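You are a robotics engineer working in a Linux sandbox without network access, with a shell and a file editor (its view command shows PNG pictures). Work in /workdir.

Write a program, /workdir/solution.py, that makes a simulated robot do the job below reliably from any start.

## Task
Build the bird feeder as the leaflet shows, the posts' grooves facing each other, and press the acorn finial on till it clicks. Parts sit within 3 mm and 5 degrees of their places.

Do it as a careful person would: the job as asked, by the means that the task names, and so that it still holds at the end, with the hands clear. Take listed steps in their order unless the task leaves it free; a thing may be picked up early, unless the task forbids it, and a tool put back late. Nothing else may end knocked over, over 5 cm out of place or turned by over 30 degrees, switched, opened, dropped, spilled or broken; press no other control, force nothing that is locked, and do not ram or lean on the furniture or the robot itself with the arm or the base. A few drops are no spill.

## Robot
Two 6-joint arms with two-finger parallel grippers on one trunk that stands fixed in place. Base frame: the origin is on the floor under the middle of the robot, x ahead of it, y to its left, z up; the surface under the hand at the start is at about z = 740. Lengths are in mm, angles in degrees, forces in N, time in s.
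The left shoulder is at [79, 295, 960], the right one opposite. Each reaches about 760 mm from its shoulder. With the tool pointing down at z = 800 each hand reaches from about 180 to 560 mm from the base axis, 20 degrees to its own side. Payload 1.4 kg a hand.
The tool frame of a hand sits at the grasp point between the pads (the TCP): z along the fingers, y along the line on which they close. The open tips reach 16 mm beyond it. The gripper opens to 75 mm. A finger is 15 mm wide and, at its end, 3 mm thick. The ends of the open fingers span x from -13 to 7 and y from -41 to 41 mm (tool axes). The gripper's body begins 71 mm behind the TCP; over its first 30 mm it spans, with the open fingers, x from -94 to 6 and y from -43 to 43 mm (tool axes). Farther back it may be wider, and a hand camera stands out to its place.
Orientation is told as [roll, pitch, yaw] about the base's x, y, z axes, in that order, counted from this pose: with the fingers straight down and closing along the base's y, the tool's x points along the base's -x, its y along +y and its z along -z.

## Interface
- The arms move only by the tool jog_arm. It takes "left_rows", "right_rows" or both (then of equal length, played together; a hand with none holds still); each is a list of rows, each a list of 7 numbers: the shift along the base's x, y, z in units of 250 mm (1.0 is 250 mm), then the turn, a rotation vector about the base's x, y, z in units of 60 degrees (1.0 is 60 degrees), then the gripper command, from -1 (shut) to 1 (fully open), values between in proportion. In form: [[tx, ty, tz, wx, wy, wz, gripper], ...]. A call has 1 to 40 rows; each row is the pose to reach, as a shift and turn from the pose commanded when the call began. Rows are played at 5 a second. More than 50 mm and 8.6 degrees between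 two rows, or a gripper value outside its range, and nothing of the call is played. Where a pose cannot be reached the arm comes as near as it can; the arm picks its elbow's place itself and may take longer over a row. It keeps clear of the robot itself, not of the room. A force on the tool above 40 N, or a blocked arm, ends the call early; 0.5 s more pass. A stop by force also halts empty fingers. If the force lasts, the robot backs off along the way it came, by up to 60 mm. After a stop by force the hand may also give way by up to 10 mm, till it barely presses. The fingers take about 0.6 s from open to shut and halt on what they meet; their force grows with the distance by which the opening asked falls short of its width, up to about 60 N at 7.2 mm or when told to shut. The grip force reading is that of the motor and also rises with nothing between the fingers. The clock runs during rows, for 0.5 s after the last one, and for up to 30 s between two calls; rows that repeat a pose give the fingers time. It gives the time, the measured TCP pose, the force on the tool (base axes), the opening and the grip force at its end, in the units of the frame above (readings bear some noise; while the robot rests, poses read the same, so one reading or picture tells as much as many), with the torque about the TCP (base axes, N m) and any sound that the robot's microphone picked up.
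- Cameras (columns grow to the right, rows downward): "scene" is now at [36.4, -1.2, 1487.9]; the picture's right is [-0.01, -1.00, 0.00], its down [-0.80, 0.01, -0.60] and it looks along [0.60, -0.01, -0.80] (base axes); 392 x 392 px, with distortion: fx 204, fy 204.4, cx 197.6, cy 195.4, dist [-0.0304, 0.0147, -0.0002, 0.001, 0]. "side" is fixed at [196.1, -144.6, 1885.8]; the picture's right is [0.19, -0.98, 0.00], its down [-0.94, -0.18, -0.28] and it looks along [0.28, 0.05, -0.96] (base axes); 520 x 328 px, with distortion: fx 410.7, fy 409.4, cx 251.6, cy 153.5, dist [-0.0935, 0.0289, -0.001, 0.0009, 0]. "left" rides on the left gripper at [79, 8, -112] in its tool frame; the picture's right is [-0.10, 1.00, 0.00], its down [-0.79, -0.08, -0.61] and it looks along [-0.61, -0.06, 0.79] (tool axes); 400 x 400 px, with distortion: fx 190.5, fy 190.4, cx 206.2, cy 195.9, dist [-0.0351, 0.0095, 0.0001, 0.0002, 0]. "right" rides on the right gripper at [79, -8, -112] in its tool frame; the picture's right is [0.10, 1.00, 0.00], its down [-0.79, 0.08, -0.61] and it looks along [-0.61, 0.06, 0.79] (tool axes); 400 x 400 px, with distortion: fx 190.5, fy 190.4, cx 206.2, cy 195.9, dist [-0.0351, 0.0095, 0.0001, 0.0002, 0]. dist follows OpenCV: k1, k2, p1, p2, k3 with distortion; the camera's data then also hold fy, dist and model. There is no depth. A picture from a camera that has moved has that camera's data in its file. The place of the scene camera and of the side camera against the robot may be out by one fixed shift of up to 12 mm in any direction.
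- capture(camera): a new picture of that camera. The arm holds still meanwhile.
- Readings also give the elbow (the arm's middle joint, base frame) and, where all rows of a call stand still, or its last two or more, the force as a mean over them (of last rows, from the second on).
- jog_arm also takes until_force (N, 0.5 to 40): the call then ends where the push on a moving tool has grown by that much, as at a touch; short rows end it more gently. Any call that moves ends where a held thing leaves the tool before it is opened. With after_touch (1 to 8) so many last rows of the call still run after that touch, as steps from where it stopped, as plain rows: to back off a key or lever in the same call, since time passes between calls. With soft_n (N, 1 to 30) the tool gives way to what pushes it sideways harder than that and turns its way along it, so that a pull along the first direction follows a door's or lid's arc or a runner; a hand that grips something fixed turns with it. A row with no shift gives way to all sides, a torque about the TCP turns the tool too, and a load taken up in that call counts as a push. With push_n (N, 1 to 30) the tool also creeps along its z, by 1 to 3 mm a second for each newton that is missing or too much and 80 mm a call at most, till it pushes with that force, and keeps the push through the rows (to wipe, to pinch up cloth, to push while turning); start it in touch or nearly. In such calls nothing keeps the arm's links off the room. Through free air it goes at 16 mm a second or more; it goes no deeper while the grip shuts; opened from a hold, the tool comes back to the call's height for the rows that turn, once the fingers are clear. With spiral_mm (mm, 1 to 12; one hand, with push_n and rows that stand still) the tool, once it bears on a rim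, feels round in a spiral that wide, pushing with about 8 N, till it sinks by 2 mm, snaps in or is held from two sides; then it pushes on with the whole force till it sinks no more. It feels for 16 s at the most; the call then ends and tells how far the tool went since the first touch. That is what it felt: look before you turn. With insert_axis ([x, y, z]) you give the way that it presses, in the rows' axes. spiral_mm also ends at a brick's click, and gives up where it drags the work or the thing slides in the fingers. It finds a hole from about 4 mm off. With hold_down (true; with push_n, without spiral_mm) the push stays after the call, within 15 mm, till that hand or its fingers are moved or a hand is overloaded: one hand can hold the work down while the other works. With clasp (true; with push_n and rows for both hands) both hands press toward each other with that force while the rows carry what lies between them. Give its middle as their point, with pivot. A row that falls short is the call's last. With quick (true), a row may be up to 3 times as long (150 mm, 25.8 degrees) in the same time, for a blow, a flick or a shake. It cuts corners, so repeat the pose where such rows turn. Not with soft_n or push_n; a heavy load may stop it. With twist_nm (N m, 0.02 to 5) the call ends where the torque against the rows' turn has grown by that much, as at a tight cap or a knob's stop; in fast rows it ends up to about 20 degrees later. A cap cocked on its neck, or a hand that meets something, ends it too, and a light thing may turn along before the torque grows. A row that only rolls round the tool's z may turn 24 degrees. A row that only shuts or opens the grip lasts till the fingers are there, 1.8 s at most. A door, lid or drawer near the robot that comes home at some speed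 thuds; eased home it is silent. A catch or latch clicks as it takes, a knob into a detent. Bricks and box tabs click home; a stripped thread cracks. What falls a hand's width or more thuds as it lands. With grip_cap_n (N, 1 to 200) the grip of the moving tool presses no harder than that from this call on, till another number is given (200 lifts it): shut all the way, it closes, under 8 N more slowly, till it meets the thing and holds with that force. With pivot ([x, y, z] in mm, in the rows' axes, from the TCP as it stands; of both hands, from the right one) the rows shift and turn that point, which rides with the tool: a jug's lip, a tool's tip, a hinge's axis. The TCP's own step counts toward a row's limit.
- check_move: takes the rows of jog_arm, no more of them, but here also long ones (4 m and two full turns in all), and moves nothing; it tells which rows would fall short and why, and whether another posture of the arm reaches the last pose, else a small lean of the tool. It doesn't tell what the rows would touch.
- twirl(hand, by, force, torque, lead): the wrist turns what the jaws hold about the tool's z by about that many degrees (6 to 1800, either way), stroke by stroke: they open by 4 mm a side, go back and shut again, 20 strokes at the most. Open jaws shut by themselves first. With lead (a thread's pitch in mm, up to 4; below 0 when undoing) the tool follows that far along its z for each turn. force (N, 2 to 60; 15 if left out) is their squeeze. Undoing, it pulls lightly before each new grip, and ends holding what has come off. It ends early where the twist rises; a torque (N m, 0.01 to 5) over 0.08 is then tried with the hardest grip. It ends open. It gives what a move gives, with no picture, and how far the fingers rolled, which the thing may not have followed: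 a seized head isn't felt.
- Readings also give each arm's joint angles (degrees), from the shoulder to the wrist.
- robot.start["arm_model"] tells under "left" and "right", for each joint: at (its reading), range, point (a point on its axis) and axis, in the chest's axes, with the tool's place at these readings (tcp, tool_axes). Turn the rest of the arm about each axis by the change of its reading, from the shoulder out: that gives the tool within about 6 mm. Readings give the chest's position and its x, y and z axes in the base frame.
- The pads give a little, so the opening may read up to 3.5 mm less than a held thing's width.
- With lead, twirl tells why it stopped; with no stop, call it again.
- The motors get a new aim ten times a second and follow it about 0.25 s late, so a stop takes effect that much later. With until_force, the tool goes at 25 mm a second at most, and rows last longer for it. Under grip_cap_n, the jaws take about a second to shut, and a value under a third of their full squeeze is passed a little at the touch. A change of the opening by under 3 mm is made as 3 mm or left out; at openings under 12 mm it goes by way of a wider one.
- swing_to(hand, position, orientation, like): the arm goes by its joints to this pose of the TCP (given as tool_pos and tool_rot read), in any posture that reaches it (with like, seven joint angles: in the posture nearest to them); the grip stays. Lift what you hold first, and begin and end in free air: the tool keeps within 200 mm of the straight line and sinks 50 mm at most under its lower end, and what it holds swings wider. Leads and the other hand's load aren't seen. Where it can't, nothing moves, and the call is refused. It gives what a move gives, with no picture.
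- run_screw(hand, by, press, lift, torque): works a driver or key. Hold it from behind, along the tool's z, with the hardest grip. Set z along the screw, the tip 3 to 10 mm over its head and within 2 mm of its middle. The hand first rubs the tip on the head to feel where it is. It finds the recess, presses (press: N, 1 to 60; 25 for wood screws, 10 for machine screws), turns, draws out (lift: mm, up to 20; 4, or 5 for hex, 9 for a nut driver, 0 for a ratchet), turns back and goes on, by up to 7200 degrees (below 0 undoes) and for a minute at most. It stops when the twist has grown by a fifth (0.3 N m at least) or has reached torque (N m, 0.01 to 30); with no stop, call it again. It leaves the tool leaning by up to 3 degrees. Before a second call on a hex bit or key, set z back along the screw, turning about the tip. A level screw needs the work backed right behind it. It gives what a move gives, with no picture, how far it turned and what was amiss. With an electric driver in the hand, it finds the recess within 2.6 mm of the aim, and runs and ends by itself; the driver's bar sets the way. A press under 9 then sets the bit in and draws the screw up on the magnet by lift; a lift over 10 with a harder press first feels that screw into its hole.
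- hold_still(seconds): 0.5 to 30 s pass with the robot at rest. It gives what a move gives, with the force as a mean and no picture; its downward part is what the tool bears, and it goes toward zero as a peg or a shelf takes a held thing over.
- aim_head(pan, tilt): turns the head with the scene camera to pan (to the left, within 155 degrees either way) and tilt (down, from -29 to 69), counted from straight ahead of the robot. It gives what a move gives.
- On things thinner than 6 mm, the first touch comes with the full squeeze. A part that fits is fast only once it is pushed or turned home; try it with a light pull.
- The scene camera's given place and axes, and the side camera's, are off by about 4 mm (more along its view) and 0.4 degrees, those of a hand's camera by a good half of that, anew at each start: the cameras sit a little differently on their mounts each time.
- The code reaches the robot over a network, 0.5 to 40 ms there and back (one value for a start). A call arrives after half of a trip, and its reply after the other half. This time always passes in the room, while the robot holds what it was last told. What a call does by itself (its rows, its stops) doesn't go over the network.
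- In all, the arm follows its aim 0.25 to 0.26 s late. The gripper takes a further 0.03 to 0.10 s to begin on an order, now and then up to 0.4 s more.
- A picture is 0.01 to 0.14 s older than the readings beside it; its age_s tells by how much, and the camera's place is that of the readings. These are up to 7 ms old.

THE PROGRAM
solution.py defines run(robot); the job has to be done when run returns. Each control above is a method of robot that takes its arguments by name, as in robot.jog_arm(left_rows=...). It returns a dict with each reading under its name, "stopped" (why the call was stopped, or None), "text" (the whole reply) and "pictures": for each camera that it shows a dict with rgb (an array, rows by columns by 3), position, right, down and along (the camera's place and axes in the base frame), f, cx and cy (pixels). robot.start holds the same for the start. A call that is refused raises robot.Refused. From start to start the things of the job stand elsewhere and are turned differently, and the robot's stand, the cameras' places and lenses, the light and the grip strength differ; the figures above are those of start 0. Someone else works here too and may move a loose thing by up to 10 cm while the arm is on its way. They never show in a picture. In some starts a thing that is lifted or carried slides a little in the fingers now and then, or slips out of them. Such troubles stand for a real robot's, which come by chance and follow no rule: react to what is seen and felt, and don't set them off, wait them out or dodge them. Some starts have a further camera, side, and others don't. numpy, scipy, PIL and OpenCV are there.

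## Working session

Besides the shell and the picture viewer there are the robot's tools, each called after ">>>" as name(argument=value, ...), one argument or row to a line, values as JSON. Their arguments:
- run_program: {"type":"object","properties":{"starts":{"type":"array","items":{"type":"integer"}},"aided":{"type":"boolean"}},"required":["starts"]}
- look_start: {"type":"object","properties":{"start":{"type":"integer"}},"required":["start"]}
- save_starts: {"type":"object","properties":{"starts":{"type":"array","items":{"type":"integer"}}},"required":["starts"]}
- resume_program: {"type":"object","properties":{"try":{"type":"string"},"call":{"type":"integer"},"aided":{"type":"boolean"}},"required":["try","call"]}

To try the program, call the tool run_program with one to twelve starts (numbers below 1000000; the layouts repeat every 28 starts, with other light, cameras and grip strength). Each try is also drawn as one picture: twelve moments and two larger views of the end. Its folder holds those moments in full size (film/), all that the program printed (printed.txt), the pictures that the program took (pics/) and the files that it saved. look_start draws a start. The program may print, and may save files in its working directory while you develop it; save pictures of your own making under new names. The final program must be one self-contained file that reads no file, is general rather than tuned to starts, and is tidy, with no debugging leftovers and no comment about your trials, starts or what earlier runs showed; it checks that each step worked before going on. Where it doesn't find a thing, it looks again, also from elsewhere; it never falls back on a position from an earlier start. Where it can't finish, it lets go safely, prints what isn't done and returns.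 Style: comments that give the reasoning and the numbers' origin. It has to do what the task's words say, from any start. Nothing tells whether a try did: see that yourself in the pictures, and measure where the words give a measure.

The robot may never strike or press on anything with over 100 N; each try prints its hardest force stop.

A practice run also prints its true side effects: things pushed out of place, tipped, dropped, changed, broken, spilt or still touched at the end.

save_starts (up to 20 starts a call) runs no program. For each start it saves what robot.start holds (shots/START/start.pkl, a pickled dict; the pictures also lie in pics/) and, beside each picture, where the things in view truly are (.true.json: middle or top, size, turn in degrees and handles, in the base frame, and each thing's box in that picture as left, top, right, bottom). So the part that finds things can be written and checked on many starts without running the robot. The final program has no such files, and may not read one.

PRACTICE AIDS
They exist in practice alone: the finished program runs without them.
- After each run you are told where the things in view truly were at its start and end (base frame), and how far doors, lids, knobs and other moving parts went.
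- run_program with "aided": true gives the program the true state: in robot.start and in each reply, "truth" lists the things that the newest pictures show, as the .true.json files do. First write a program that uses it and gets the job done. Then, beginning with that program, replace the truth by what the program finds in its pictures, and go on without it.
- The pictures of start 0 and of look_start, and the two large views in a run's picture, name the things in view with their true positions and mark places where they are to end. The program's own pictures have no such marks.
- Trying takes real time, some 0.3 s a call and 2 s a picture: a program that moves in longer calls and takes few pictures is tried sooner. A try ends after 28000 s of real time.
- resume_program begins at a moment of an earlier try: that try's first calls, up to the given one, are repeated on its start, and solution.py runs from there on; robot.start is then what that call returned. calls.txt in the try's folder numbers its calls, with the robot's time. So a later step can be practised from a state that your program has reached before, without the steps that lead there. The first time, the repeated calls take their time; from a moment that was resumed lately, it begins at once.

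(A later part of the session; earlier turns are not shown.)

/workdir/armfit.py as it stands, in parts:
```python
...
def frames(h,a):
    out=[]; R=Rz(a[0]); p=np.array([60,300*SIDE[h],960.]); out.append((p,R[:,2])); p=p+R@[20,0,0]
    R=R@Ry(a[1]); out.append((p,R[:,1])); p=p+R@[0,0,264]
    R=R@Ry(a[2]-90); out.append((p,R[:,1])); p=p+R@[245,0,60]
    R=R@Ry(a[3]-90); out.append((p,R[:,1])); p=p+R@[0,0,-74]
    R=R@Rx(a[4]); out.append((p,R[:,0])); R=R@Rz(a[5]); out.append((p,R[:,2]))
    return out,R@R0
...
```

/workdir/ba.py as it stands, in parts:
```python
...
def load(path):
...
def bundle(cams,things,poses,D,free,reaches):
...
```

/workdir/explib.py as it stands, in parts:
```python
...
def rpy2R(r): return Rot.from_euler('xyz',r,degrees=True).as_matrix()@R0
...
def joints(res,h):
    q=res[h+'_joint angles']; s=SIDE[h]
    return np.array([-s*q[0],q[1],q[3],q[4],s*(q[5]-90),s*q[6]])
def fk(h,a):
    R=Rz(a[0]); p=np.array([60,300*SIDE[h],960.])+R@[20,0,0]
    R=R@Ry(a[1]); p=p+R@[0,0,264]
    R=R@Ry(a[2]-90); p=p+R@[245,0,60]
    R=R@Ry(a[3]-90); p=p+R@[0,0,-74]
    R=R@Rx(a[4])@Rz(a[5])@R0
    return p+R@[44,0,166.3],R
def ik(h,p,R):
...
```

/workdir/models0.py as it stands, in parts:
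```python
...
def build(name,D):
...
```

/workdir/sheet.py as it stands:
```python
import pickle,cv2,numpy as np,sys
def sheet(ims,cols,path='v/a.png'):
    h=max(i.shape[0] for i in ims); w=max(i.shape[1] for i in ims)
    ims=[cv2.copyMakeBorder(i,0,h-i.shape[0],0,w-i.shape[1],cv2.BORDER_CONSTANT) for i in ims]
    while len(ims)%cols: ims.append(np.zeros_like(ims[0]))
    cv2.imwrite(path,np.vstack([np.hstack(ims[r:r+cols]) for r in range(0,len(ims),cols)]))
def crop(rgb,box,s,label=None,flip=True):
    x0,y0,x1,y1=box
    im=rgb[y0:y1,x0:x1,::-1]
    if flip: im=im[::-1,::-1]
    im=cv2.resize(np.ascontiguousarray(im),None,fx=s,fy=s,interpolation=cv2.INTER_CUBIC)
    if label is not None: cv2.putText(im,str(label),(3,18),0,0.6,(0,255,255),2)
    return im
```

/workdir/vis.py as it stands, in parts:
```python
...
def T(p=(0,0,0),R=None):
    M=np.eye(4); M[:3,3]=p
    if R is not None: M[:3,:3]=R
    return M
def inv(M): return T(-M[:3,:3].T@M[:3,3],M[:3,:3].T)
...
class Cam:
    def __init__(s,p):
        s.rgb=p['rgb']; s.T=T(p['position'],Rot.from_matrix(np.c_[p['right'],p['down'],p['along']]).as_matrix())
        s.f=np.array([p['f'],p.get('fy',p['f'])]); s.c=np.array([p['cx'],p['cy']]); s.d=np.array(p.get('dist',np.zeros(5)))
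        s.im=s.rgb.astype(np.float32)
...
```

View /workdir/v/a.png

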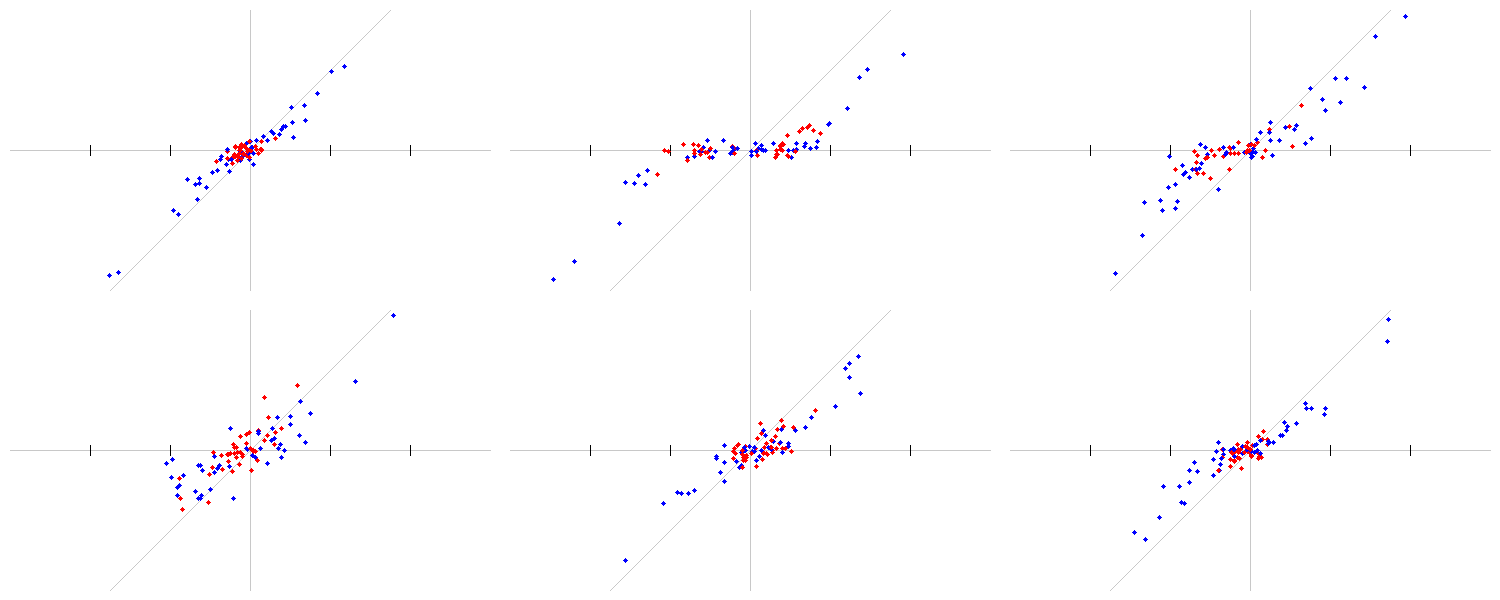

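```bash
cd /workdir; cat > an7.py <<'E'
from armfit import *
L=pickle.load(open('runs/007_start0/log.pkl','rb'))
H='left'
A=np.array([ik(H,r[H+'_tool_pos'],rpy2R(r[H+'_tool_rot'])) for t,c,r in L[:91]]); C=np.array([ik(H,*c[H]) for t,c,r in L[:91]])
Q=np.array([joints(r,H) for t,c,r in L[:91]]); print('ik-joints',(A-Q).std(0))
R=[]
for j in range(6):
    x=C[1:,j]-A[:-1,j]; y=A[1:,j]-A[:-1,j]
    f=lambda p:y-(p[2]*(x-p[1])+(1-p[2])*np.sign(x-p[1])*np.maximum(np.abs(x-p[1])-p[0],0))
    s=least_squares(f,[.3,0,.1]); R.append(s.fun); print(j,s.x,s.fun.std().round(3),'autocorr',np.corrcoef(s.fun[1:],s.fun[:-1])[0,1].round(2))
R=np.array(R).T; print(np.corrcoef(R.T))
F,_=frames(H,A[0]); p=fk(H,A[0])[0]
for lever in (0,100):
    J=np.array([np.cross(ax,p-[0,0,lever]-o) for o,ax in F]).T*np.pi/180; print((R@J.T).std(0))
X=np.c_[C[1:]-A[:-1],np.diff(C,axis=0),np.ones(90)]
for j in range(6):
    c=np.linalg.lstsq(X,R[:,j],rcond=None)[0]; print(j,c,(R[:,j]-X@c).std().round(3))
E
python3 an7.py
```

```text
ik-joints [0.04 0.04 0.06 0.06 0.05 0.04]
0 [ 0.3  -0.02  0.4 ] 0.081 autocorr 0.11
1 [ 0.78 -0.18  0.02] 0.089 autocorr -0.29
2 [ 0.61 -0.08  0.32] 0.148 autocorr -0.15
3 [ 0.99 -0.05  0.55] 0.19 autocorr -0.2
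4 [0.47 0.05 0.33] 0.116 autocorr -0.13
5 [ 0.45 -0.05  0.33] 0.099 autocorr -0.09
[[ 1.   -0.15  0.08 -0.11 -0.5  -0.18]
 [-0.15  1.   -0.52  0.35 -0.08  0.16]
 [ 0.08 -0.52  1.   -0.57  0.06 -0.18]
 [-0.11  0.35 -0.57  1.   -0.08  0.23]
 [-0.5  -0.08  0.06 -0.08  1.    0.12]
 [-0.18  0.16 -0.18  0.23  0.12  1.  ]]
[0.66 0.61 0.74]
[0.89 0.72 0.74]
0 [-0.11  0.02  0.02  0.01  0.03  0.08  0.15 -0.02 -0.03 -0.03 -0.03 -0.07  0.  ] 0.073
1 [-0.04 -0.01 -0.01  0.08  0.02  0.04  0.07  0.01 -0.04 -0.08 -0.06 -0.    0.  ] 0.08
2 [ 0.14  0.01 -0.05 -0.06 -0.12 -0.07 -0.18  0.    0.08  0.04  0.12  0.04  0.  ] 0.142
3 [ 0.1   0.04  0.16  0.13  0.22  0.01 -0.1  -0.01 -0.26 -0.12 -0.23  0.02  0.01] 0.174
4 [ 0.02 -0.01 -0.04 -0.03 -0.08 -0.04 -0.09  0.02  0.1   0.06  0.11  0.01 -0.01] 0.107
5 [ 0.03 -0.02  0.01  0.03 -0.01 -0.01 -0.05  0.02 -0.02 -0.06  0.01  0.01 -0.  ] 0.096
```

```bash
cd /workdir
mkdir -p src; cat > src/10_geometry.py <<'E'
import itertools
import math

import cv2
import numpy as np
from scipy.spatial import ConvexHull

# ---------------------------------------------------------------------------
# Geometry. Poses are 4 x 4 matrices; lengths in mm, angles in degrees.
# ---------------------------------------------------------------------------

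RAD = math.pi / 180
UP = np.array([0.0, 0.0, 1.0])
CORNERS = ((1, 1), (-1, 1), (-1, -1), (1, -1))


def shift(x=0.0, y=0.0, z=0.0):
    M = np.eye(4)
    M[:3, 3] = x, y, z
    return M


def turn(axis, angle):
    i, j = {"x": (1, 2), "y": (2, 0), "z": (0, 1)}[axis]
    M = np.eye(4)
    M[i, i] = M[j, j] = math.cos(angle * RAD)
    M[j, i] = math.sin(angle * RAD)
    M[i, j] = -M[j, i]
    return M


def inverse(M):
    N = np.eye(4)
    N[:3, :3] = M[:3, :3].T
    N[:3, 3] = -M[:3, 3] @ M[:3, :3]
    return N


def carry(M, points):
    return np.asarray(points) @ M[:3, :3].T + M[:3, 3]


def nudge(step, pivot=(0.0, 0.0, 0.0)):
    """The pose change that turns by step[3:] about pivot and shifts by step[:3]."""
    M = np.eye(4)
    M[:3, :3] = cv2.Rodrigues(np.asarray(step[3:], float) * RAD)[0]
    M[:3, 3] = step[:3] + (pivot - M[:3, :3] @ pivot)
    return M


def rotation_vector(M):
    R = M[:3, :3]
    axis = np.array([R[2, 1] - R[1, 2], R[0, 2] - R[2, 0], R[1, 0] - R[0, 1]]) / 2
    sine, cosine = np.linalg.norm(axis), (np.trace(R) - 1) / 2
    if sine < 1e-6:
        return axis / RAD if cosine > 0 else cv2.Rodrigues(R.copy())[0].ravel() / RAD
    return axis / sine * math.atan2(sine, cosine) / RAD


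def difference(A, B):
    """Shift and rotation vector, in the outer frame's axes, that take B to A."""
    return np.concatenate([A[:3, 3] - B[:3, 3], rotation_vector(A @ inverse(B))])


def blend(A, B, share):
    return nudge(difference(B, A) * share, A[:3, 3]) @ A


def angle_between(u, v):
    return math.acos(np.clip(u @ v / np.linalg.norm(u) / np.linalg.norm(v), -1, 1)) / RAD


def heading(M):
    return math.atan2(M[1, 0], M[0, 0]) / RAD


def cross_matrix(v):
    return np.array([[0, -v[2], v[1]], [v[2], 0, -v[0]], [-v[1], v[0], 0]])


def twists(axes, pivot):
    """Twists about the world's origin for unit shifts along, and turns about, three axes."""
    out = np.zeros((6, 6))
    out[:3, :3] = axes
    out[:3, 3:] = cross_matrix(pivot) @ axes * RAD
    out[3:, 3:] = axes
    return out


# ---------------------------------------------------------------------------
# Arm kinematics. Lengths and ranges are those of robot.start["arm_model"];
# signs are chosen so that one set of formulas serves both arms.
# ---------------------------------------------------------------------------

TOOL_DOWN = np.diag([-1.0, 1.0, -1.0, 1.0])
WRIST_TO_TCP = np.array([44.0, 0.0, 166.3])
UPPER_ARM, FOREARM, FOREARM_BEND, WRIST_LINK = 264.0, math.hypot(245, 60), math.atan2(60, 245), 74.0
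# The elbow is straight at 13.8 degrees and is kept from it, as it would flip there.
JOINT_LOW = np.array([-140.0, -88.0, 18.0, -88.0, -88.0, -118.0])
JOINT_HIGH = np.array([140.0, 118.0, 175.0, 88.0, 88.0, 118.0])


def from_roll_pitch_yaw(position, angles):
    return shift(*position) @ turn("z", angles[2]) @ turn("y", angles[1]) @ turn("x", angles[0]) @ TOOL_DOWN


def chain(side, q):
    """Points on the six joint axes, their directions, and the tool's pose."""
    waist = shift(60, 300 * side, 960) @ turn("z", q[0])
    upper = waist @ shift(20) @ turn("y", q[1])
    fore = upper @ shift(z=UPPER_ARM) @ turn("y", q[2] - 90)
    link = fore @ shift(245, 0, 60) @ turn("y", q[3] - 90)
    wrist = link @ shift(z=-WRIST_LINK) @ turn("x", q[4])
    tool = wrist @ turn("z", q[5]) @ TOOL_DOWN @ shift(*WRIST_TO_TCP)
    points = np.array([M[:3, 3] for M in (waist, upper, fore, link, wrist, wrist)])
    axes = np.array([UP, upper[:3, 1], fore[:3, 1], link[:3, 1], wrist[:3, 0], wrist[:3, 2]])
    return points, axes, tool


def jacobian(side, q, point):
    """Shift of a point that rides with the tool, and the tool's turn, per degree of each joint."""
    points, axes, _ = chain(side, q)
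    return np.vstack([np.cross(axes, point - points).T * RAD, axes.T])


def joint_angles(side, tool):
    """Closed-form inverse of chain(), elbow up; None beyond the arm's length."""
    x, y, z = tool[:3, 3] - tool[:3, :3] @ WRIST_TO_TCP - (60, 300 * side, 960)
    yaw = math.atan2(y, x) / RAD
    M = turn("z", -yaw) @ tool @ TOOL_DOWN
    pitch = math.atan2(M[0, 2], M[2, 2])
    out = math.hypot(x, y) - 20 + WRIST_LINK * math.sin(pitch)
    up = z + WRIST_LINK * math.cos(pitch)
    cosine = (out ** 2 + up ** 2 - UPPER_ARM ** 2 - FOREARM ** 2) / (2 * UPPER_ARM * FOREARM)
    if abs(cosine) > 1:
        return None
    bend = math.acos(cosine)
    shoulder = math.atan2(out, up) - math.atan2(FOREARM * math.sin(bend), UPPER_ARM + FOREARM * cosine)
    elbow = bend + FOREARM_BEND
    rest = (shoulder, elbow, pitch + math.pi - shoulder - elbow,
            math.asin(max(-1.0, min(1.0, -M[1, 2]))), math.atan2(M[1, 0], M[1, 1]))
    return np.array([yaw] + [a / RAD for a in rest])


def own_weight_torques(side, q):
    """Torques (N m) of the arm's weight about its joints; rough masses do, they only shape the sag."""
    points, axes, tool = chain(side, q)
    masses = ((1.5, (points[1] + points[2]) / 2), (1.0, (points[2] + points[3]) / 2),
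              (0.45, (points[3] + points[4]) / 2), (1.2, carry(tool, (-40, 0, -105))))
    torques = np.zeros(6)
    for link, (mass, centre) in zip((2, 3, 4, 6), masses):
        lever = centre - points[:link]
        torques[:link] += mass * 0.00981 * (lever[:, 0] * axes[:link, 1] - lever[:, 1] * axes[:link, 0])
    return torques


def joint_room(q):
    """Degrees from the nearest joint limit."""
    return min((q - JOINT_LOW).min(), (JOINT_HIGH - q).min())


E
cat > src/20_shapes.py <<'E'
# ---------------------------------------------------------------------------
# Shapes. Each is a union of convex solids (for sight lines and clearances)
# with the edges that a camera sees of it. The origin is the middle of the
# underside. Sizes were measured by fitting these edges to close-up pictures.
# ---------------------------------------------------------------------------

MOST_FACES = 14


def square(half, z, half_y=None, at=(0, 0)):
    return np.array([(at[0] + half * i, at[1] + (half_y or half) * j, z) for i, j in CORNERS], float)


def circle(radius, z, count, at=(0, 0)):
    angles = np.arange(count) * 2 * math.pi / count
    return np.stack([at[0] + radius * np.cos(angles), at[1] + radius * np.sin(angles), np.full(count, z)], 1)


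class Shape:
    def __init__(self, colour):
        self.colour = colour
        self.lines = np.zeros((0, 2, 3))
        self.lathes = []
        self.planes = np.zeros((0, MOST_FACES, 4))
        self.hulls, self.colours = [], []

    def solid(self, points, colour=None):
        faces = np.unique(ConvexHull(points).equations.round(4), axis=0)
        padded = np.tile([0.0, 0.0, 0.0, -1e4], (1, MOST_FACES, 1))
        padded[0, :len(faces)] = faces
        self.planes = np.concatenate([self.planes, padded])
        self.hulls.append(np.array(points, float))
        self.colours.append(colour or self.colour)
        self.corners = np.concatenate(self.hulls)
        self.centre = (self.corners.min(0) + self.corners.max(0)) / 2
        self.radius = np.linalg.norm(self.corners - self.centre, axis=1).max()
        return self

    def box(self, half, low, high, half_y=None, at=(0, 0)):
        return self.solid(np.vstack([square(half, low, half_y, at), square(half, high, half_y, at)]))

    def fence(self, inner, outer, low, high):
        """Four bars round a square opening."""
        middle, half = (inner + outer) / 2, (outer - inner) / 2
        for sign in (1, -1):
            self.box(half, low, high, outer, (sign * middle, 0)).box(outer, low, high, half, (0, sign * middle))
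        return self.wires(square(outer, low), square(outer, high)).wires(square(inner, low), square(inner, high))

    def loop(self, points):
        self.lines = np.concatenate([self.lines, np.stack([np.roll(points, 1, 0), points], 1)])
        return self

    def wires(self, lower, upper):
        self.lines = np.concatenate([self.lines, np.stack([lower, upper], 1)])
        self.loop(lower).loop(upper)
        self.lines = self.lines[np.sort(np.unique(self.lines, axis=0, return_index=True)[1])]
        return self

    def prism(self, lower, upper, colour=None):
        return self.wires(lower, upper).solid(np.vstack([lower, upper]), colour)

    def lathe(self, profile, creases=(), colour=None):
        """A turned body from (radius, height) pairs; creases are the pairs that show as a line."""
        self.lathes.append((np.array([(0, profile[0][1]), *profile, (0, profile[-1][1])], float), creases))
        for lower, upper in zip(profile, profile[1:]):
            self.solid(np.vstack([circle(*lower, 12), circle(*upper, 12)]), colour)
        return self

    def edges(self, eye):
        """End points of the lines, with the outlines that turned bodies show to this eye."""
        found = [self.lines]
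        away, bearing = math.hypot(eye[0], eye[1]) + 1e-6, math.atan2(eye[1], eye[0])
        count = 20
        between = (np.arange(count) + 0.5) * 2 * math.pi / count
        for profile, creases in self.lathes:
            outward, upward = np.diff(profile[:, 1]), -np.diff(profile[:, 0])
            above = upward * (eye[2] - profile[:-1, 1])
            for k in np.flatnonzero(outward):
                cosine = (profile[k, 0] - above[k] / outward[k]) / away
                if abs(cosine) < 1:
                    found.append([[(r * math.cos(a), r * math.sin(a), z) for r, z in profile[k:k + 2]]
                                  for a in (bearing + math.acos(cosine), bearing - math.acos(cosine))])
            facing = outward[:, None] * (away * np.cos(between - bearing) - profile[:-1, :1]) + above[:, None] > 0
            for k in range(1, len(profile) - 1):
                ring = circle(profile[k, 0] / math.cos(math.pi / count) ** 0.67, profile[k, 1], count)
                shown = (facing[k - 1] != facing[k]) | (facing[k] & (k - 1 in creases))
                found.append(np.stack([ring, np.roll(ring, -1, 0)], 1)[shown])
        return np.concatenate(found)

    def heights(self, points):
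        """Height of each point over each face of each solid."""
        flat = self.planes.reshape(-1, 4)
        return (points @ flat[:, :3].T + flat[:, 3]).reshape(len(points), -1, MOST_FACES)

    def distance(self, points):
        """Never more than the true distance; negative inside."""
        return self.heights(points).max(2).min(1)

    def entries(self, eye, points, swell=0.0):
        """Share of the way from the eye to each point at which it enters each solid (inf: never)."""
        start, end = self.heights(eye[None]) - swell, self.heights(points) - swell
        with np.errstate(divide="ignore", invalid="ignore"):
            crossing = start / (start - end)
        enter = np.where(start > 0, np.where(end > 0, 2.0, crossing), 0.0).max(2)
        leave = np.where((start <= 0) & (end > 0), crossing, 1.0).min(2)
        return np.where(enter < leave, enter, np.inf)

    def skin(self, spacing):
        """Points along the solids' edges, no farther apart than spacing."""
        points = [self.corners]
        for hull in self.hulls:
            lower, upper = np.split(hull, 2)
            for a, b in ((lower, upper), (lower, np.roll(lower, 1, 0)), (upper, np.roll(upper, 1, 0))):
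                count = int(np.linalg.norm(a - b, axis=1).max() / spacing) + 1
                points += [a + (b - a) * k / count for k in range(1, count)]
        points = np.concatenate(points)
        return points[np.unique((points / (spacing / 3)).round(), axis=0, return_index=True)[1]]


FLOOR = 24.0            # top of the base's floor
SOCKET = 50.0           # the sockets lie this far from the base's middle, both ways
TENON = 16.0            # length of a post's tenon
POST_BODY = 100.0       # from the tenon's shoulder to the pin's foot
FRAME_THICK = 12.0
ROOF_PLUG = 8.0         # the part of the roof that sinks into the frame
ROOF_BLOCK = (47.0, 66.0)
ROOF_PIN_TOP = 94.0
CUPOLA_HIGH = 18.0
PANEL_HALF, PANEL_HIGH = 42.3, 98.0
RACK_SLOTS = (-90.0, -30.0, 30.0, 90.0)


def make_shapes():
    base = Shape("oak").box(90, 0, FLOOR).fence(82, 90, 0, 32).loop(square(82, FLOOR))
    base.lathe([(5, FLOOR), (5, 34.5), (3.7, 36)], creases=(0,))
    for i, j in CORNERS:
        base.loop(square(7.4, FLOOR, at=(i * SOCKET, j * SOCKET)))

    # The grooves are on the post's +x and +y faces.
    top = TENON + POST_BODY
    section = [(12, 12), (2.6, 12), (2.6, 7), (-2.6, 7), (-2.6, 12), (-12, 12), (-12, -12), (12, -12),
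               (12, -2.6), (7, -2.6), (7, 2.6), (12, 2.6)]
    post = Shape("cedar").box(12, TENON, top).wires(*(np.array([(x, y, z) for x, y in section]) for z in (TENON, top)))
    post.prism(square(7, 0), square(7, TENON)).lathe([(4, top), (4, 125.5), (2.8, 127)])

    frame = Shape("cedar").fence(38, 63, 0, FRAME_THICK)
    for i, j in CORNERS:
        frame.loop(circle(4.8, FRAME_THICK, 12, (i * SOCKET, j * SOCKET)))

    low, high = ROOF_BLOCK
    roof = Shape("green").prism(square(80, ROOF_PLUG), square(80, 14)).prism(square(80, 14), square(19, low))
    roof.prism(square(19, low), square(19, high), "pale").box(37, 0, ROOF_PLUG)
    roof.lathe([(4, high), (4, 92.5), (2.8, ROOF_PIN_TOP)], creases=(0,), colour="cedar")

    slab = square(PANEL_HALF, 0, 2), square(PANEL_HALF, PANEL_HIGH, 2)
    return {
        "base": base, "post": post, "frame": frame, "roof": roof,
        "wall": Shape("pale").prism(*slab),
        "pane": Shape("glass").prism(*slab),
        "cone": Shape("pale").lathe([(24, 0), (24, 14), (4, 36)], creases=(0, 1)),
        "cupola": Shape("green").lathe([(28, 0), (28, 9), (6, CUPOLA_HIGH)], creases=(0, 1))
                                .loop(circle(4.4, CUPOLA_HIGH, 12)),
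        "acorn": Shape("red").lathe([(11, 0), (11, 10), (8.4, 13), (12, 20), (11.3, 26), (2, 36)], creases=(0,)),
        "post rack": Shape("pale").prism(square(120, 0, 30), square(120, 26, 30)),
        "panel rack": Shape("pale").prism(square(120, 0, 55), square(120, 28, 55)),
    }


SHAPES = make_shapes()
SKINS = {kind: shape.skin(12) for kind, shape in SHAPES.items()}


def make_finger(sign):
    """One finger in the tool's axes with its pad at y = 0, as the other hand's camera shows it."""
    # Per height z: the rear edge's x, and the thickness at the front and at the rear.
    cuts = ((16, -5, 3, 3), (0, -21, 7, 11), (-22, -44, 13, 22), (-55, -90, 22, 46))
    rings = [np.array([(7, 0, z), (7, sign * front, z), (x, sign * rear, z), (x, 0, z)], float)
             for z, x, front, rear in cuts]
    finger = Shape("dark")
    for lower, upper in zip(rings, rings[1:]):
        finger.solid(np.vstack([lower, upper]))
    return finger


FINGERS = {sign: make_finger(sign) for sign in (1, -1)}
FINGER_SKINS = {sign: finger.skin(7) for sign, finger in FINGERS.items()}
GRIPPER_BODY = Shape("dark").box(52, -88, -50, 52, (-44, 0)).box(29, -170, -88, 29, (-44, 0))
GRIPPER_SKIN = GRIPPER_BODY.skin(22)


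E
cat > src/30_picture.py <<'E'
# ---------------------------------------------------------------------------
# Pictures: colours, and the fit of a shape's edges to the edges seen.
# ---------------------------------------------------------------------------

# Colours as (log red/green, log blue/green) from neutral grey. Shade and blur move a colour
# toward grey, so each is a ray: its usual value, the weakest and strongest share of that,
# and the angle by which it may stray.
COLOURS = {
    "table": ((-0.13, 0.16), 0.4, 2.5, 40),
    "green": ((-0.21, -0.23), 0.35, 2.0, 32),
    "pale": ((0.135, -0.27), 0.3, 1.6, 17),
    "oak": ((0.26, -0.48), 0.55, 2.0, 12),
    "cedar": ((0.45, -0.37), 0.35, 2.0, 13),
    "red": ((0.69, -0.10), 0.35, 2.0, 19),
}
STEP = 0.25  # px between the points at which a line across an edge is read


def soft(x):
    return np.clip(0.5 + x, 0, 1)


class Picture:
    def __init__(self, shot, grey=None):
        self.reported = shift(*shot["position"])
        u, _, vt = np.linalg.svd(np.array([shot["right"], shot["down"], shot["along"]]).T)
        self.reported[:3, :3] = u @ vt
        self.focal = np.array([shot["f"], shot.get("fy", shot["f"])])
        self.centre = np.array([shot["cx"], shot["cy"]])
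        self.distortion = np.array(shot.get("dist", np.zeros(5)), float)
        rgb = np.asarray(shot["rgb"], np.float32)[..., :3]
        self.size = np.array(rgb.shape[1::-1])
        # Blur spreads light, not its gamma-coded value: only in linear light is an edge where it seems.
        self.light = (rgb / 255) ** GAMMA
        smooth = cv2.GaussianBlur(rgb, (0, 0), 0.7) + 4
        self.bright = smooth.mean(2)
        chroma = np.log(smooth[..., ::2] / smooth[..., 1:2])
        # The blue table is the white balance; a picture with little of it keeps the camera's last one.
        blue = (chroma[..., 1] - chroma[..., 0] > 0.14) & (chroma[..., 1] > 0.03) & (self.bright > 45)
        if blue.mean() > (0.01 if grey is None else 0.2):
            grey = np.median(chroma[blue], 0) - COLOURS["table"][0]
        self.grey = grey
        self.chroma = (chroma - (0 if grey is None else grey)).astype(np.float32)
        self.matches = {}

    def match(self, colour):
        """How well each pixel fits the colour, from 0 to 1."""
        if colour not in self.matches:
            red, blue = self.chroma[..., 0], self.chroma[..., 1]
            if colour == "glass":    # a pane takes red out of whatever lies behind it
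                fit = soft((0.09 - red) / 0.08) * (1 - self.match("table"))
            elif colour == "paper":
                fit = soft((0.13 - np.hypot(red - 0.015, blue + 0.04)) / 0.05) * soft((self.bright - 110) / 30)
            else:
                (u, v), weakest, strongest, stray = COLOURS[colour]
                along, across = (red * u + blue * v) / (u * u + v * v), (red * v - blue * u) / (u * u + v * v)
                fit = (soft((along - weakest) / 0.25) * soft((strongest - along) / 0.4)
                       * soft((stray - np.abs(np.arctan2(across, along)) / RAD) / (0.6 * stray)))
            self.matches[colour] = fit.astype(np.float32)
        return self.matches[colour]

    def project(self, points):
        """Pixels of points that are given in the camera's frame."""
        depth = np.maximum(points[..., 2], 1.0)
        x, y = points[..., 0] / depth, points[..., 1] / depth
        k1, k2, p1, p2, k3 = self.distortion
        r = np.minimum(x * x + y * y, 3.0)
        gain = 1 + r * (k1 + r * (k2 + r * k3))
        return np.stack([x * gain + 2 * p1 * x * y + p2 * (r + 2 * x * x),
                         y * gain + 2 * p2 * x * y + p1 * (r + 2 * y * y)], -1) * self.focal + self.centre

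    def rays(self, pixels):
        plain = (np.asarray(pixels, float).reshape(-1, 1, 2) - self.centre) / self.focal
        flat = cv2.undistortPoints(plain, np.eye(3), self.distortion).reshape(-1, 2)
        return np.column_stack([flat, np.ones(len(flat))])

    def contains(self, pixels, border=3):
        return ((pixels > border) & (pixels < self.size - 1 - border)).all(-1)

    @staticmethod
    def read(image, pixels, method=cv2.INTER_LINEAR):
        return cv2.remap(image, pixels.astype(np.float32), None, method, borderMode=cv2.BORDER_REPLICATE)


def unhidden(eye, points, bodies, balls=None):
    """Which points the eye sees past the bodies, given as (shape, pose, swell), and past the balls."""
    seen = np.ones(len(points), bool)
    ways = points - eye
    lengths = np.maximum((ways * ways).sum(1), 1e-9)

    def passes(centre, radius):
        nearest = np.clip(ways @ (centre - eye) / lengths, 0, 1)[:, None] * ways + eye
        return seen & (((nearest - centre) ** 2).sum(1) < radius ** 2)

    for shape, pose, swell in bodies:
        near = np.flatnonzero(passes(carry(pose, shape.centre), shape.radius + max(swell, 0)))
        if len(near):
            back = inverse(pose)
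            seen[near] = np.isinf(shape.entries(carry(back, eye), carry(back, points[near]), swell).min(1))
    for ball in () if balls is None else balls:
        seen &= ~passes(ball[:3], ball[3])
    return seen


class Outline:
    """Points on the visible edges of some rigidly joined shapes, as one picture should show them."""

    def __init__(self, picture, camera, members, others, balls=None, spacing=3.0):
        self.picture, self.camera = picture, camera
        eye, to_camera = camera[:3, 3], inverse(camera)
        # A shape's own edges lie on its skin, so it hides only what is a little under that.
        bodies = [(shape, pose, -0.35) for shape, pose in members] + others
        columns, self.expected = [], 0.0
        for shape, pose in members:
            ends = carry(pose, shape.edges(carry(inverse(pose), eye)))
            ends = ends[carry(to_camera, ends)[..., 2].min(1) > 15]
            pixels = picture.project(carry(to_camera, ends))
            length = np.linalg.norm(pixels[:, 1] - pixels[:, 0], axis=1)
            count = np.clip(np.round(length / spacing), 1, 40).astype(int) * (length > 0.3)
            edge = np.repeat(np.arange(len(ends)), count)
            share = (np.arange(len(edge)) - np.repeat(np.cumsum(count) - count, count) + 0.5) / count[edge]
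            way = ends[edge, 1] - ends[edge, 0]
            points = ends[edge, 0] + way * share[:, None]
            keep = picture.contains(picture.project(carry(to_camera, points))) & (points[:, 2] > TABLE - 2)
            keep[keep] = unhidden(eye, points[keep], bodies, balls)
            points, way, edge = points[keep], way[keep], edge[keep]
            if not len(points):
                continue
            pixels = picture.project(carry(to_camera, points))
            along = picture.project(carry(to_camera, points + way * 0.01)) - pixels
            normal = along[:, ::-1] * (-1, 1) / np.linalg.norm(along, axis=1)[:, None]
            # Which colour of this shape, if any, lies just to either side of the edge.
            sides = []
            for sign in (-1, 1):
                far = carry(inverse(pose) @ camera, picture.rays(pixels + sign * 0.6 * normal) * 3000)
                entries = shape.entries(carry(inverse(pose), eye), far)
                sides.append(np.where(np.isinf(entries.min(1)), "", np.array(shape.colours)[entries.argmin(1)]))
            stands_for = np.minimum(length[edge] / count[edge], 6.0)
            columns.append((points, pixels, normal, np.stack(sides, 1), stands_for, np.bincount(edge)[edge]))
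        self.length = 0.0
        if columns:
            self.points, self.pixels, self.normal, self.sides, self.span, self.fellows = (
                np.concatenate(column) for column in zip(*columns))
            self.length = self.span.sum()
            local = carry(to_camera, self.points)
            self.scale = picture.focal[0] / local[:, 2]
            slant = -(self.normal * local[:, :2]).sum(1) / local[:, 2]
            self.pull = np.column_stack([self.normal, slant]) * self.scale[:, None] @ camera[:3, :3].T

    def slopes(self, pivot):
        """Pixels that each edge point moves across its edge per mm and degree of a nudge about pivot."""
        return np.hstack([self.pull, np.cross(self.points - pivot, self.pull) * RAD])

    def scan(self, reach, step):
        """Across each edge point: offsets, edge strength, and the own colour's fit on either side."""
        gap = max(1, round(1.0 / step))
        count = int(reach / step) + 2 * gap
        offsets = np.arange(-count, count + 1) * step
        across = self.pixels[:, None] + self.normal[:, None] * offsets[None, :, None]
        along = (self.normal[:, ::-1] * (1, -1))[:, None] * np.minimum(self.span / 3, 1.2)[:, None, None]
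        light = sum(Picture.read(self.picture.light, across + k * along, cv2.INTER_CUBIC) for k in (-1, 0, 1)) / 3
        change = np.linalg.norm(light[:, 3 * gap:-gap] - light[:, gap:-3 * gap], axis=2)
        level = np.linalg.norm(light[:, 3 * gap:-gap] + light[:, gap:-3 * gap], axis=2) / 2
        own = np.where(self.sides[:, 0] != "", self.sides[:, 0], self.sides[:, 1])
        fits = np.zeros((2,) + change.shape, np.float32)
        for side, window in enumerate((slice(0, -4 * gap), slice(4 * gap, None))):
            wanted = np.where(self.sides[:, side] != "", self.sides[:, side], own)
            for colour in set(wanted) - {""}:
                rows = wanted == colour
                fits[side, rows] = Picture.read(self.picture.match(colour), across[rows][:, window])
        inside = (self.sides != "").T[:, :, None]
        fits[:, own == "pane"] = 1
        return offsets[2 * gap:-2 * gap], change, change / (level + 0.03), (fits * inside).max(0), (fits * ~inside).max(0)

    def likeness(self, reach):
        """Table of how much each offset looks like this edge, for searching."""
        offsets, _, contrast, inner, outer = self.scan(reach, 1.0)
        rim = (self.sides == "").any(1)[:, None]
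        table = np.minimum(contrast / 0.45, 1) * (0.25 + 0.75 * inner) * 0.6 + rim * (inner - outer) * 0.5 + inner * 0.15
        return offsets, (table * self.span[:, None]).astype(np.float32)

    def nearest_edges(self, reach):
        """Offset of the best edge near each point, its error in px (inf: none), and the colour's fit."""
        offsets, change, contrast, inner, _ = self.scan(reach.max() + 0.5, STEP)
        peak = np.zeros(change.shape, bool)
        peak[:, 1:-1] = (change[:, 1:-1] > change[:, :-2]) & (change[:, 1:-1] >= change[:, 2:])
        worth = peak * np.minimum(contrast, 0.7) * (0.3 + 0.7 * inner) * np.exp(-1.2 * (offsets / reach[:, None]) ** 2)
        worth[np.abs(offsets) > reach[:, None] + 0.3] = 0
        rows, best = np.arange(len(change)), np.clip(worth.argmax(1), 1, len(offsets) - 2)
        before, at, after = (change[rows, best + k] for k in (-1, 0, 1))
        offset = offsets[best] + STEP * np.clip((before - after) / (2 * (before - 2 * at + after) - 1e-9), -1, 1)
        strength = contrast[rows, best]
        error = np.where((worth[rows, best] > 0) & (strength > 0.1), np.hypot(0.18, 0.07 / (strength + 1e-3)), np.inf)
        return offset, error, inner[:, len(offsets) // 2]


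class Sighting:
    """Result of fitting shapes to a picture: a nudge about pivot, and what the edges say about it."""

    def __init__(self, picture, camera, members, others, balls, pivot, spread, rng):
        self.step, self.length = np.zeros(6), 0.0
        self.edge_share = self.colour_share = self.score = 0.0

        def outline(spacing):
            moved = nudge(self.step, pivot)
            return Outline(picture, camera, [(shape, moved @ pose) for shape, pose in members], others, balls, spacing)

        values, vectors = np.linalg.eigh(spread)
        root = vectors * np.sqrt(np.maximum(values, 1e-10))
        prior = np.linalg.inv(root @ root.T)
        seen = outline(3.0)
        self.expected = seen.length
        if seen.length < 15:
            return
        doubt = np.linalg.norm(seen.slopes(pivot) @ root, axis=1)
        if np.percentile(doubt, 80) > 0.9:
            white, width = np.zeros(6), np.eye(6) * 1.2
            for reach in (3 * doubt.max() + 2, doubt.max() + 3):
                white, width = self.search(seen, pivot + self.step[:3], root, white, width, min(reach, 45), rng)
                self.step = root @ white
                seen = outline(3.0)
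                if seen.length < 15:
                    return
        for widest in (2.5, 1.8, 1.2):
            reach = np.clip(2.5 * np.linalg.norm(seen.slopes(pivot) @ root, axis=1) + 0.8, 1.2, widest)
            offset, error, colour = seen.nearest_edges(reach)
            slopes = seen.slopes(pivot + self.step[:3])
            # Points of one edge share a bias (bevel, shade) of about 0.15 px and 0.1 mm: it must not average out.
            weight = 1 / (error ** 2 * 3 / seen.span + seen.fellows * (0.15 ** 2 + (0.1 * seen.scale) ** 2))
            change = np.zeros(6)
            for _ in range(6):
                trust = weight / (1 + ((offset - slopes @ change) / (0.45 * widest)) ** 2) ** 2
                self.information = slopes.T * trust @ slopes
                self.evidence = slopes.T @ (trust * (offset + slopes @ self.step))
                change = np.linalg.solve(self.information + prior, self.evidence) - self.step
            self.step = self.step + change
            hit = np.isfinite(error) & (np.abs(offset - slopes @ change) < 0.7)
            self.length, self.last = seen.length, (seen, hit)
            self.edge_share = np.average(hit, weights=seen.span)
            self.colour_share = np.average(colour, weights=seen.span)
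            self.score = (seen.span * (hit * (0.5 + 0.5 * colour) - 0.35)).sum()
            if widest > 1.2:
                seen = outline(3.0)
                if seen.length < 15:
                    break
        self.surprise = float(self.step @ prior @ self.step)

    def search(self, seen, pivot, root, white, width, reach, rng):
        """Cross-entropy search in the prior's whitened coordinates, on the tabled likeness."""
        offsets, table = seen.likeness(reach)
        rows = np.arange(0, len(table), len(table) // 300 + 1)
        slopes, start = seen.slopes(pivot)[rows] @ root, white
        for _ in range(4):
            tries = white + rng.standard_normal((700, 6)) @ width.T
            columns = np.clip(np.rint((tries - start) @ slopes.T - offsets[0]), 0, len(offsets) - 1).astype(int)
            score = table[rows, columns].sum(1) / seen.span[rows].sum() - 0.005 * (tries ** 2).sum(1)
            best = tries[np.argsort(-score)[:24]]
            white = best[:8].mean(0)
            width = np.linalg.cholesky(np.cov(best.T) + 1e-3 * np.eye(6))
        return white, width * 1.5


GAMMA = 2.2
TABLE = 740.0
E
cat > t_gamma.py <<'E'
import ba,vis,pickle,numpy as np
from ba import *
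D1,poses0,Cs=pickle.load(open('ba26b.pkl','rb'))
for gam in (1.6,2.2):
    cams,things=load('runs/005_start26/log.pkl'); D=dict(D1); poses=[p.copy() for p in poses0]
    for c,C in zip(cams,Cs): c.C=C; c.im=((c.im/128)**gam*128/gam).astype('f4')
    cams=[c for c in cams if c.i not in(7,71)]
    fixed={'f_a','f_h','r_a','c_z2','u_z2','pr_a','pr_b','pr_h','wr_a','wr_b','wr_h','a_z6','p_z0'}
    bundle(cams,things,poses,D,[f for f in D if f not in fixed],(2,1.5,1.5))
E
python3 t_gamma.py | sed 's/([0-9.]*)//g'
```

```text
reach 2 med 0.174
reach 1.5 med 0.171
reach 1.5 med 0.17
b_a=89.69 b_h=31.73 b_floor=24.11 b_in=82.26 s_at=49.95 s_a=7.51 peg_r=4.90 peg_z=34.76 p_a=11.85 p_z1=115.92 pin_r=3.81 pin_z=126.15 g_w=2.75 g_d=4.87 f_in=38.20 f_hr=4.84 f_at=50.13 r_z0=8.49 r_z1=14.42 r_z2=47.22 r_b=19.02 r_z3=65.83 r_pr=3.83 r_z4=93.56 c_r=23.83 c_z1=14.20 c_r2=4.47 u_r=27.74 u_z1=9.24 u_r2=5.79 u_hr=4.28 w_a=42.25 w_t=2.02 w_h=98.06 a_r0=10.84 a_z1=10.03 a_r2=8.29 a_z2=13.21 a_r3=11.76 a_z3=19.39 a_r4=11.12 a_z4=26.05 a_r5=9.94 a_z5=28.20 a_r6=1.98
reach 2 med 0.173
reach 1.5 med 0.169
reach 1.5 med 0.168
b_a=89.61 b_h=31.93 b_floor=24.18 b_in=82.30 s_at=49.96 s_a=7.63 peg_r=4.93 peg_z=34.94 p_a=11.90 p_z1=116.12 pin_r=3.87 pin_z=126.32 g_w=2.89 g_d=4.98 f_in=38.32 f_hr=4.97 f_at=50.19 r_z0=8.88 r_z1=14.76 r_z2=47.56 r_b=18.90 r_z3=66.16 r_pr=3.89 r_z4=93.83 c_r=23.75 c_z1=14.37 c_r2=4.46 u_r=27.76 u_z1=9.47 u_r2=5.81 u_hr=4.41 w_a=42.33 w_t=1.96 w_h=98.25 a_r0=10.93 a_z1=10.02 a_r2=8.21 a_z2=13.07 a_r3=11.92 a_z3=19.40 a_r4=11.08 a_z4=26.74 a_r5=9.00 a_z5=29.25 a_r6=2.03
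```

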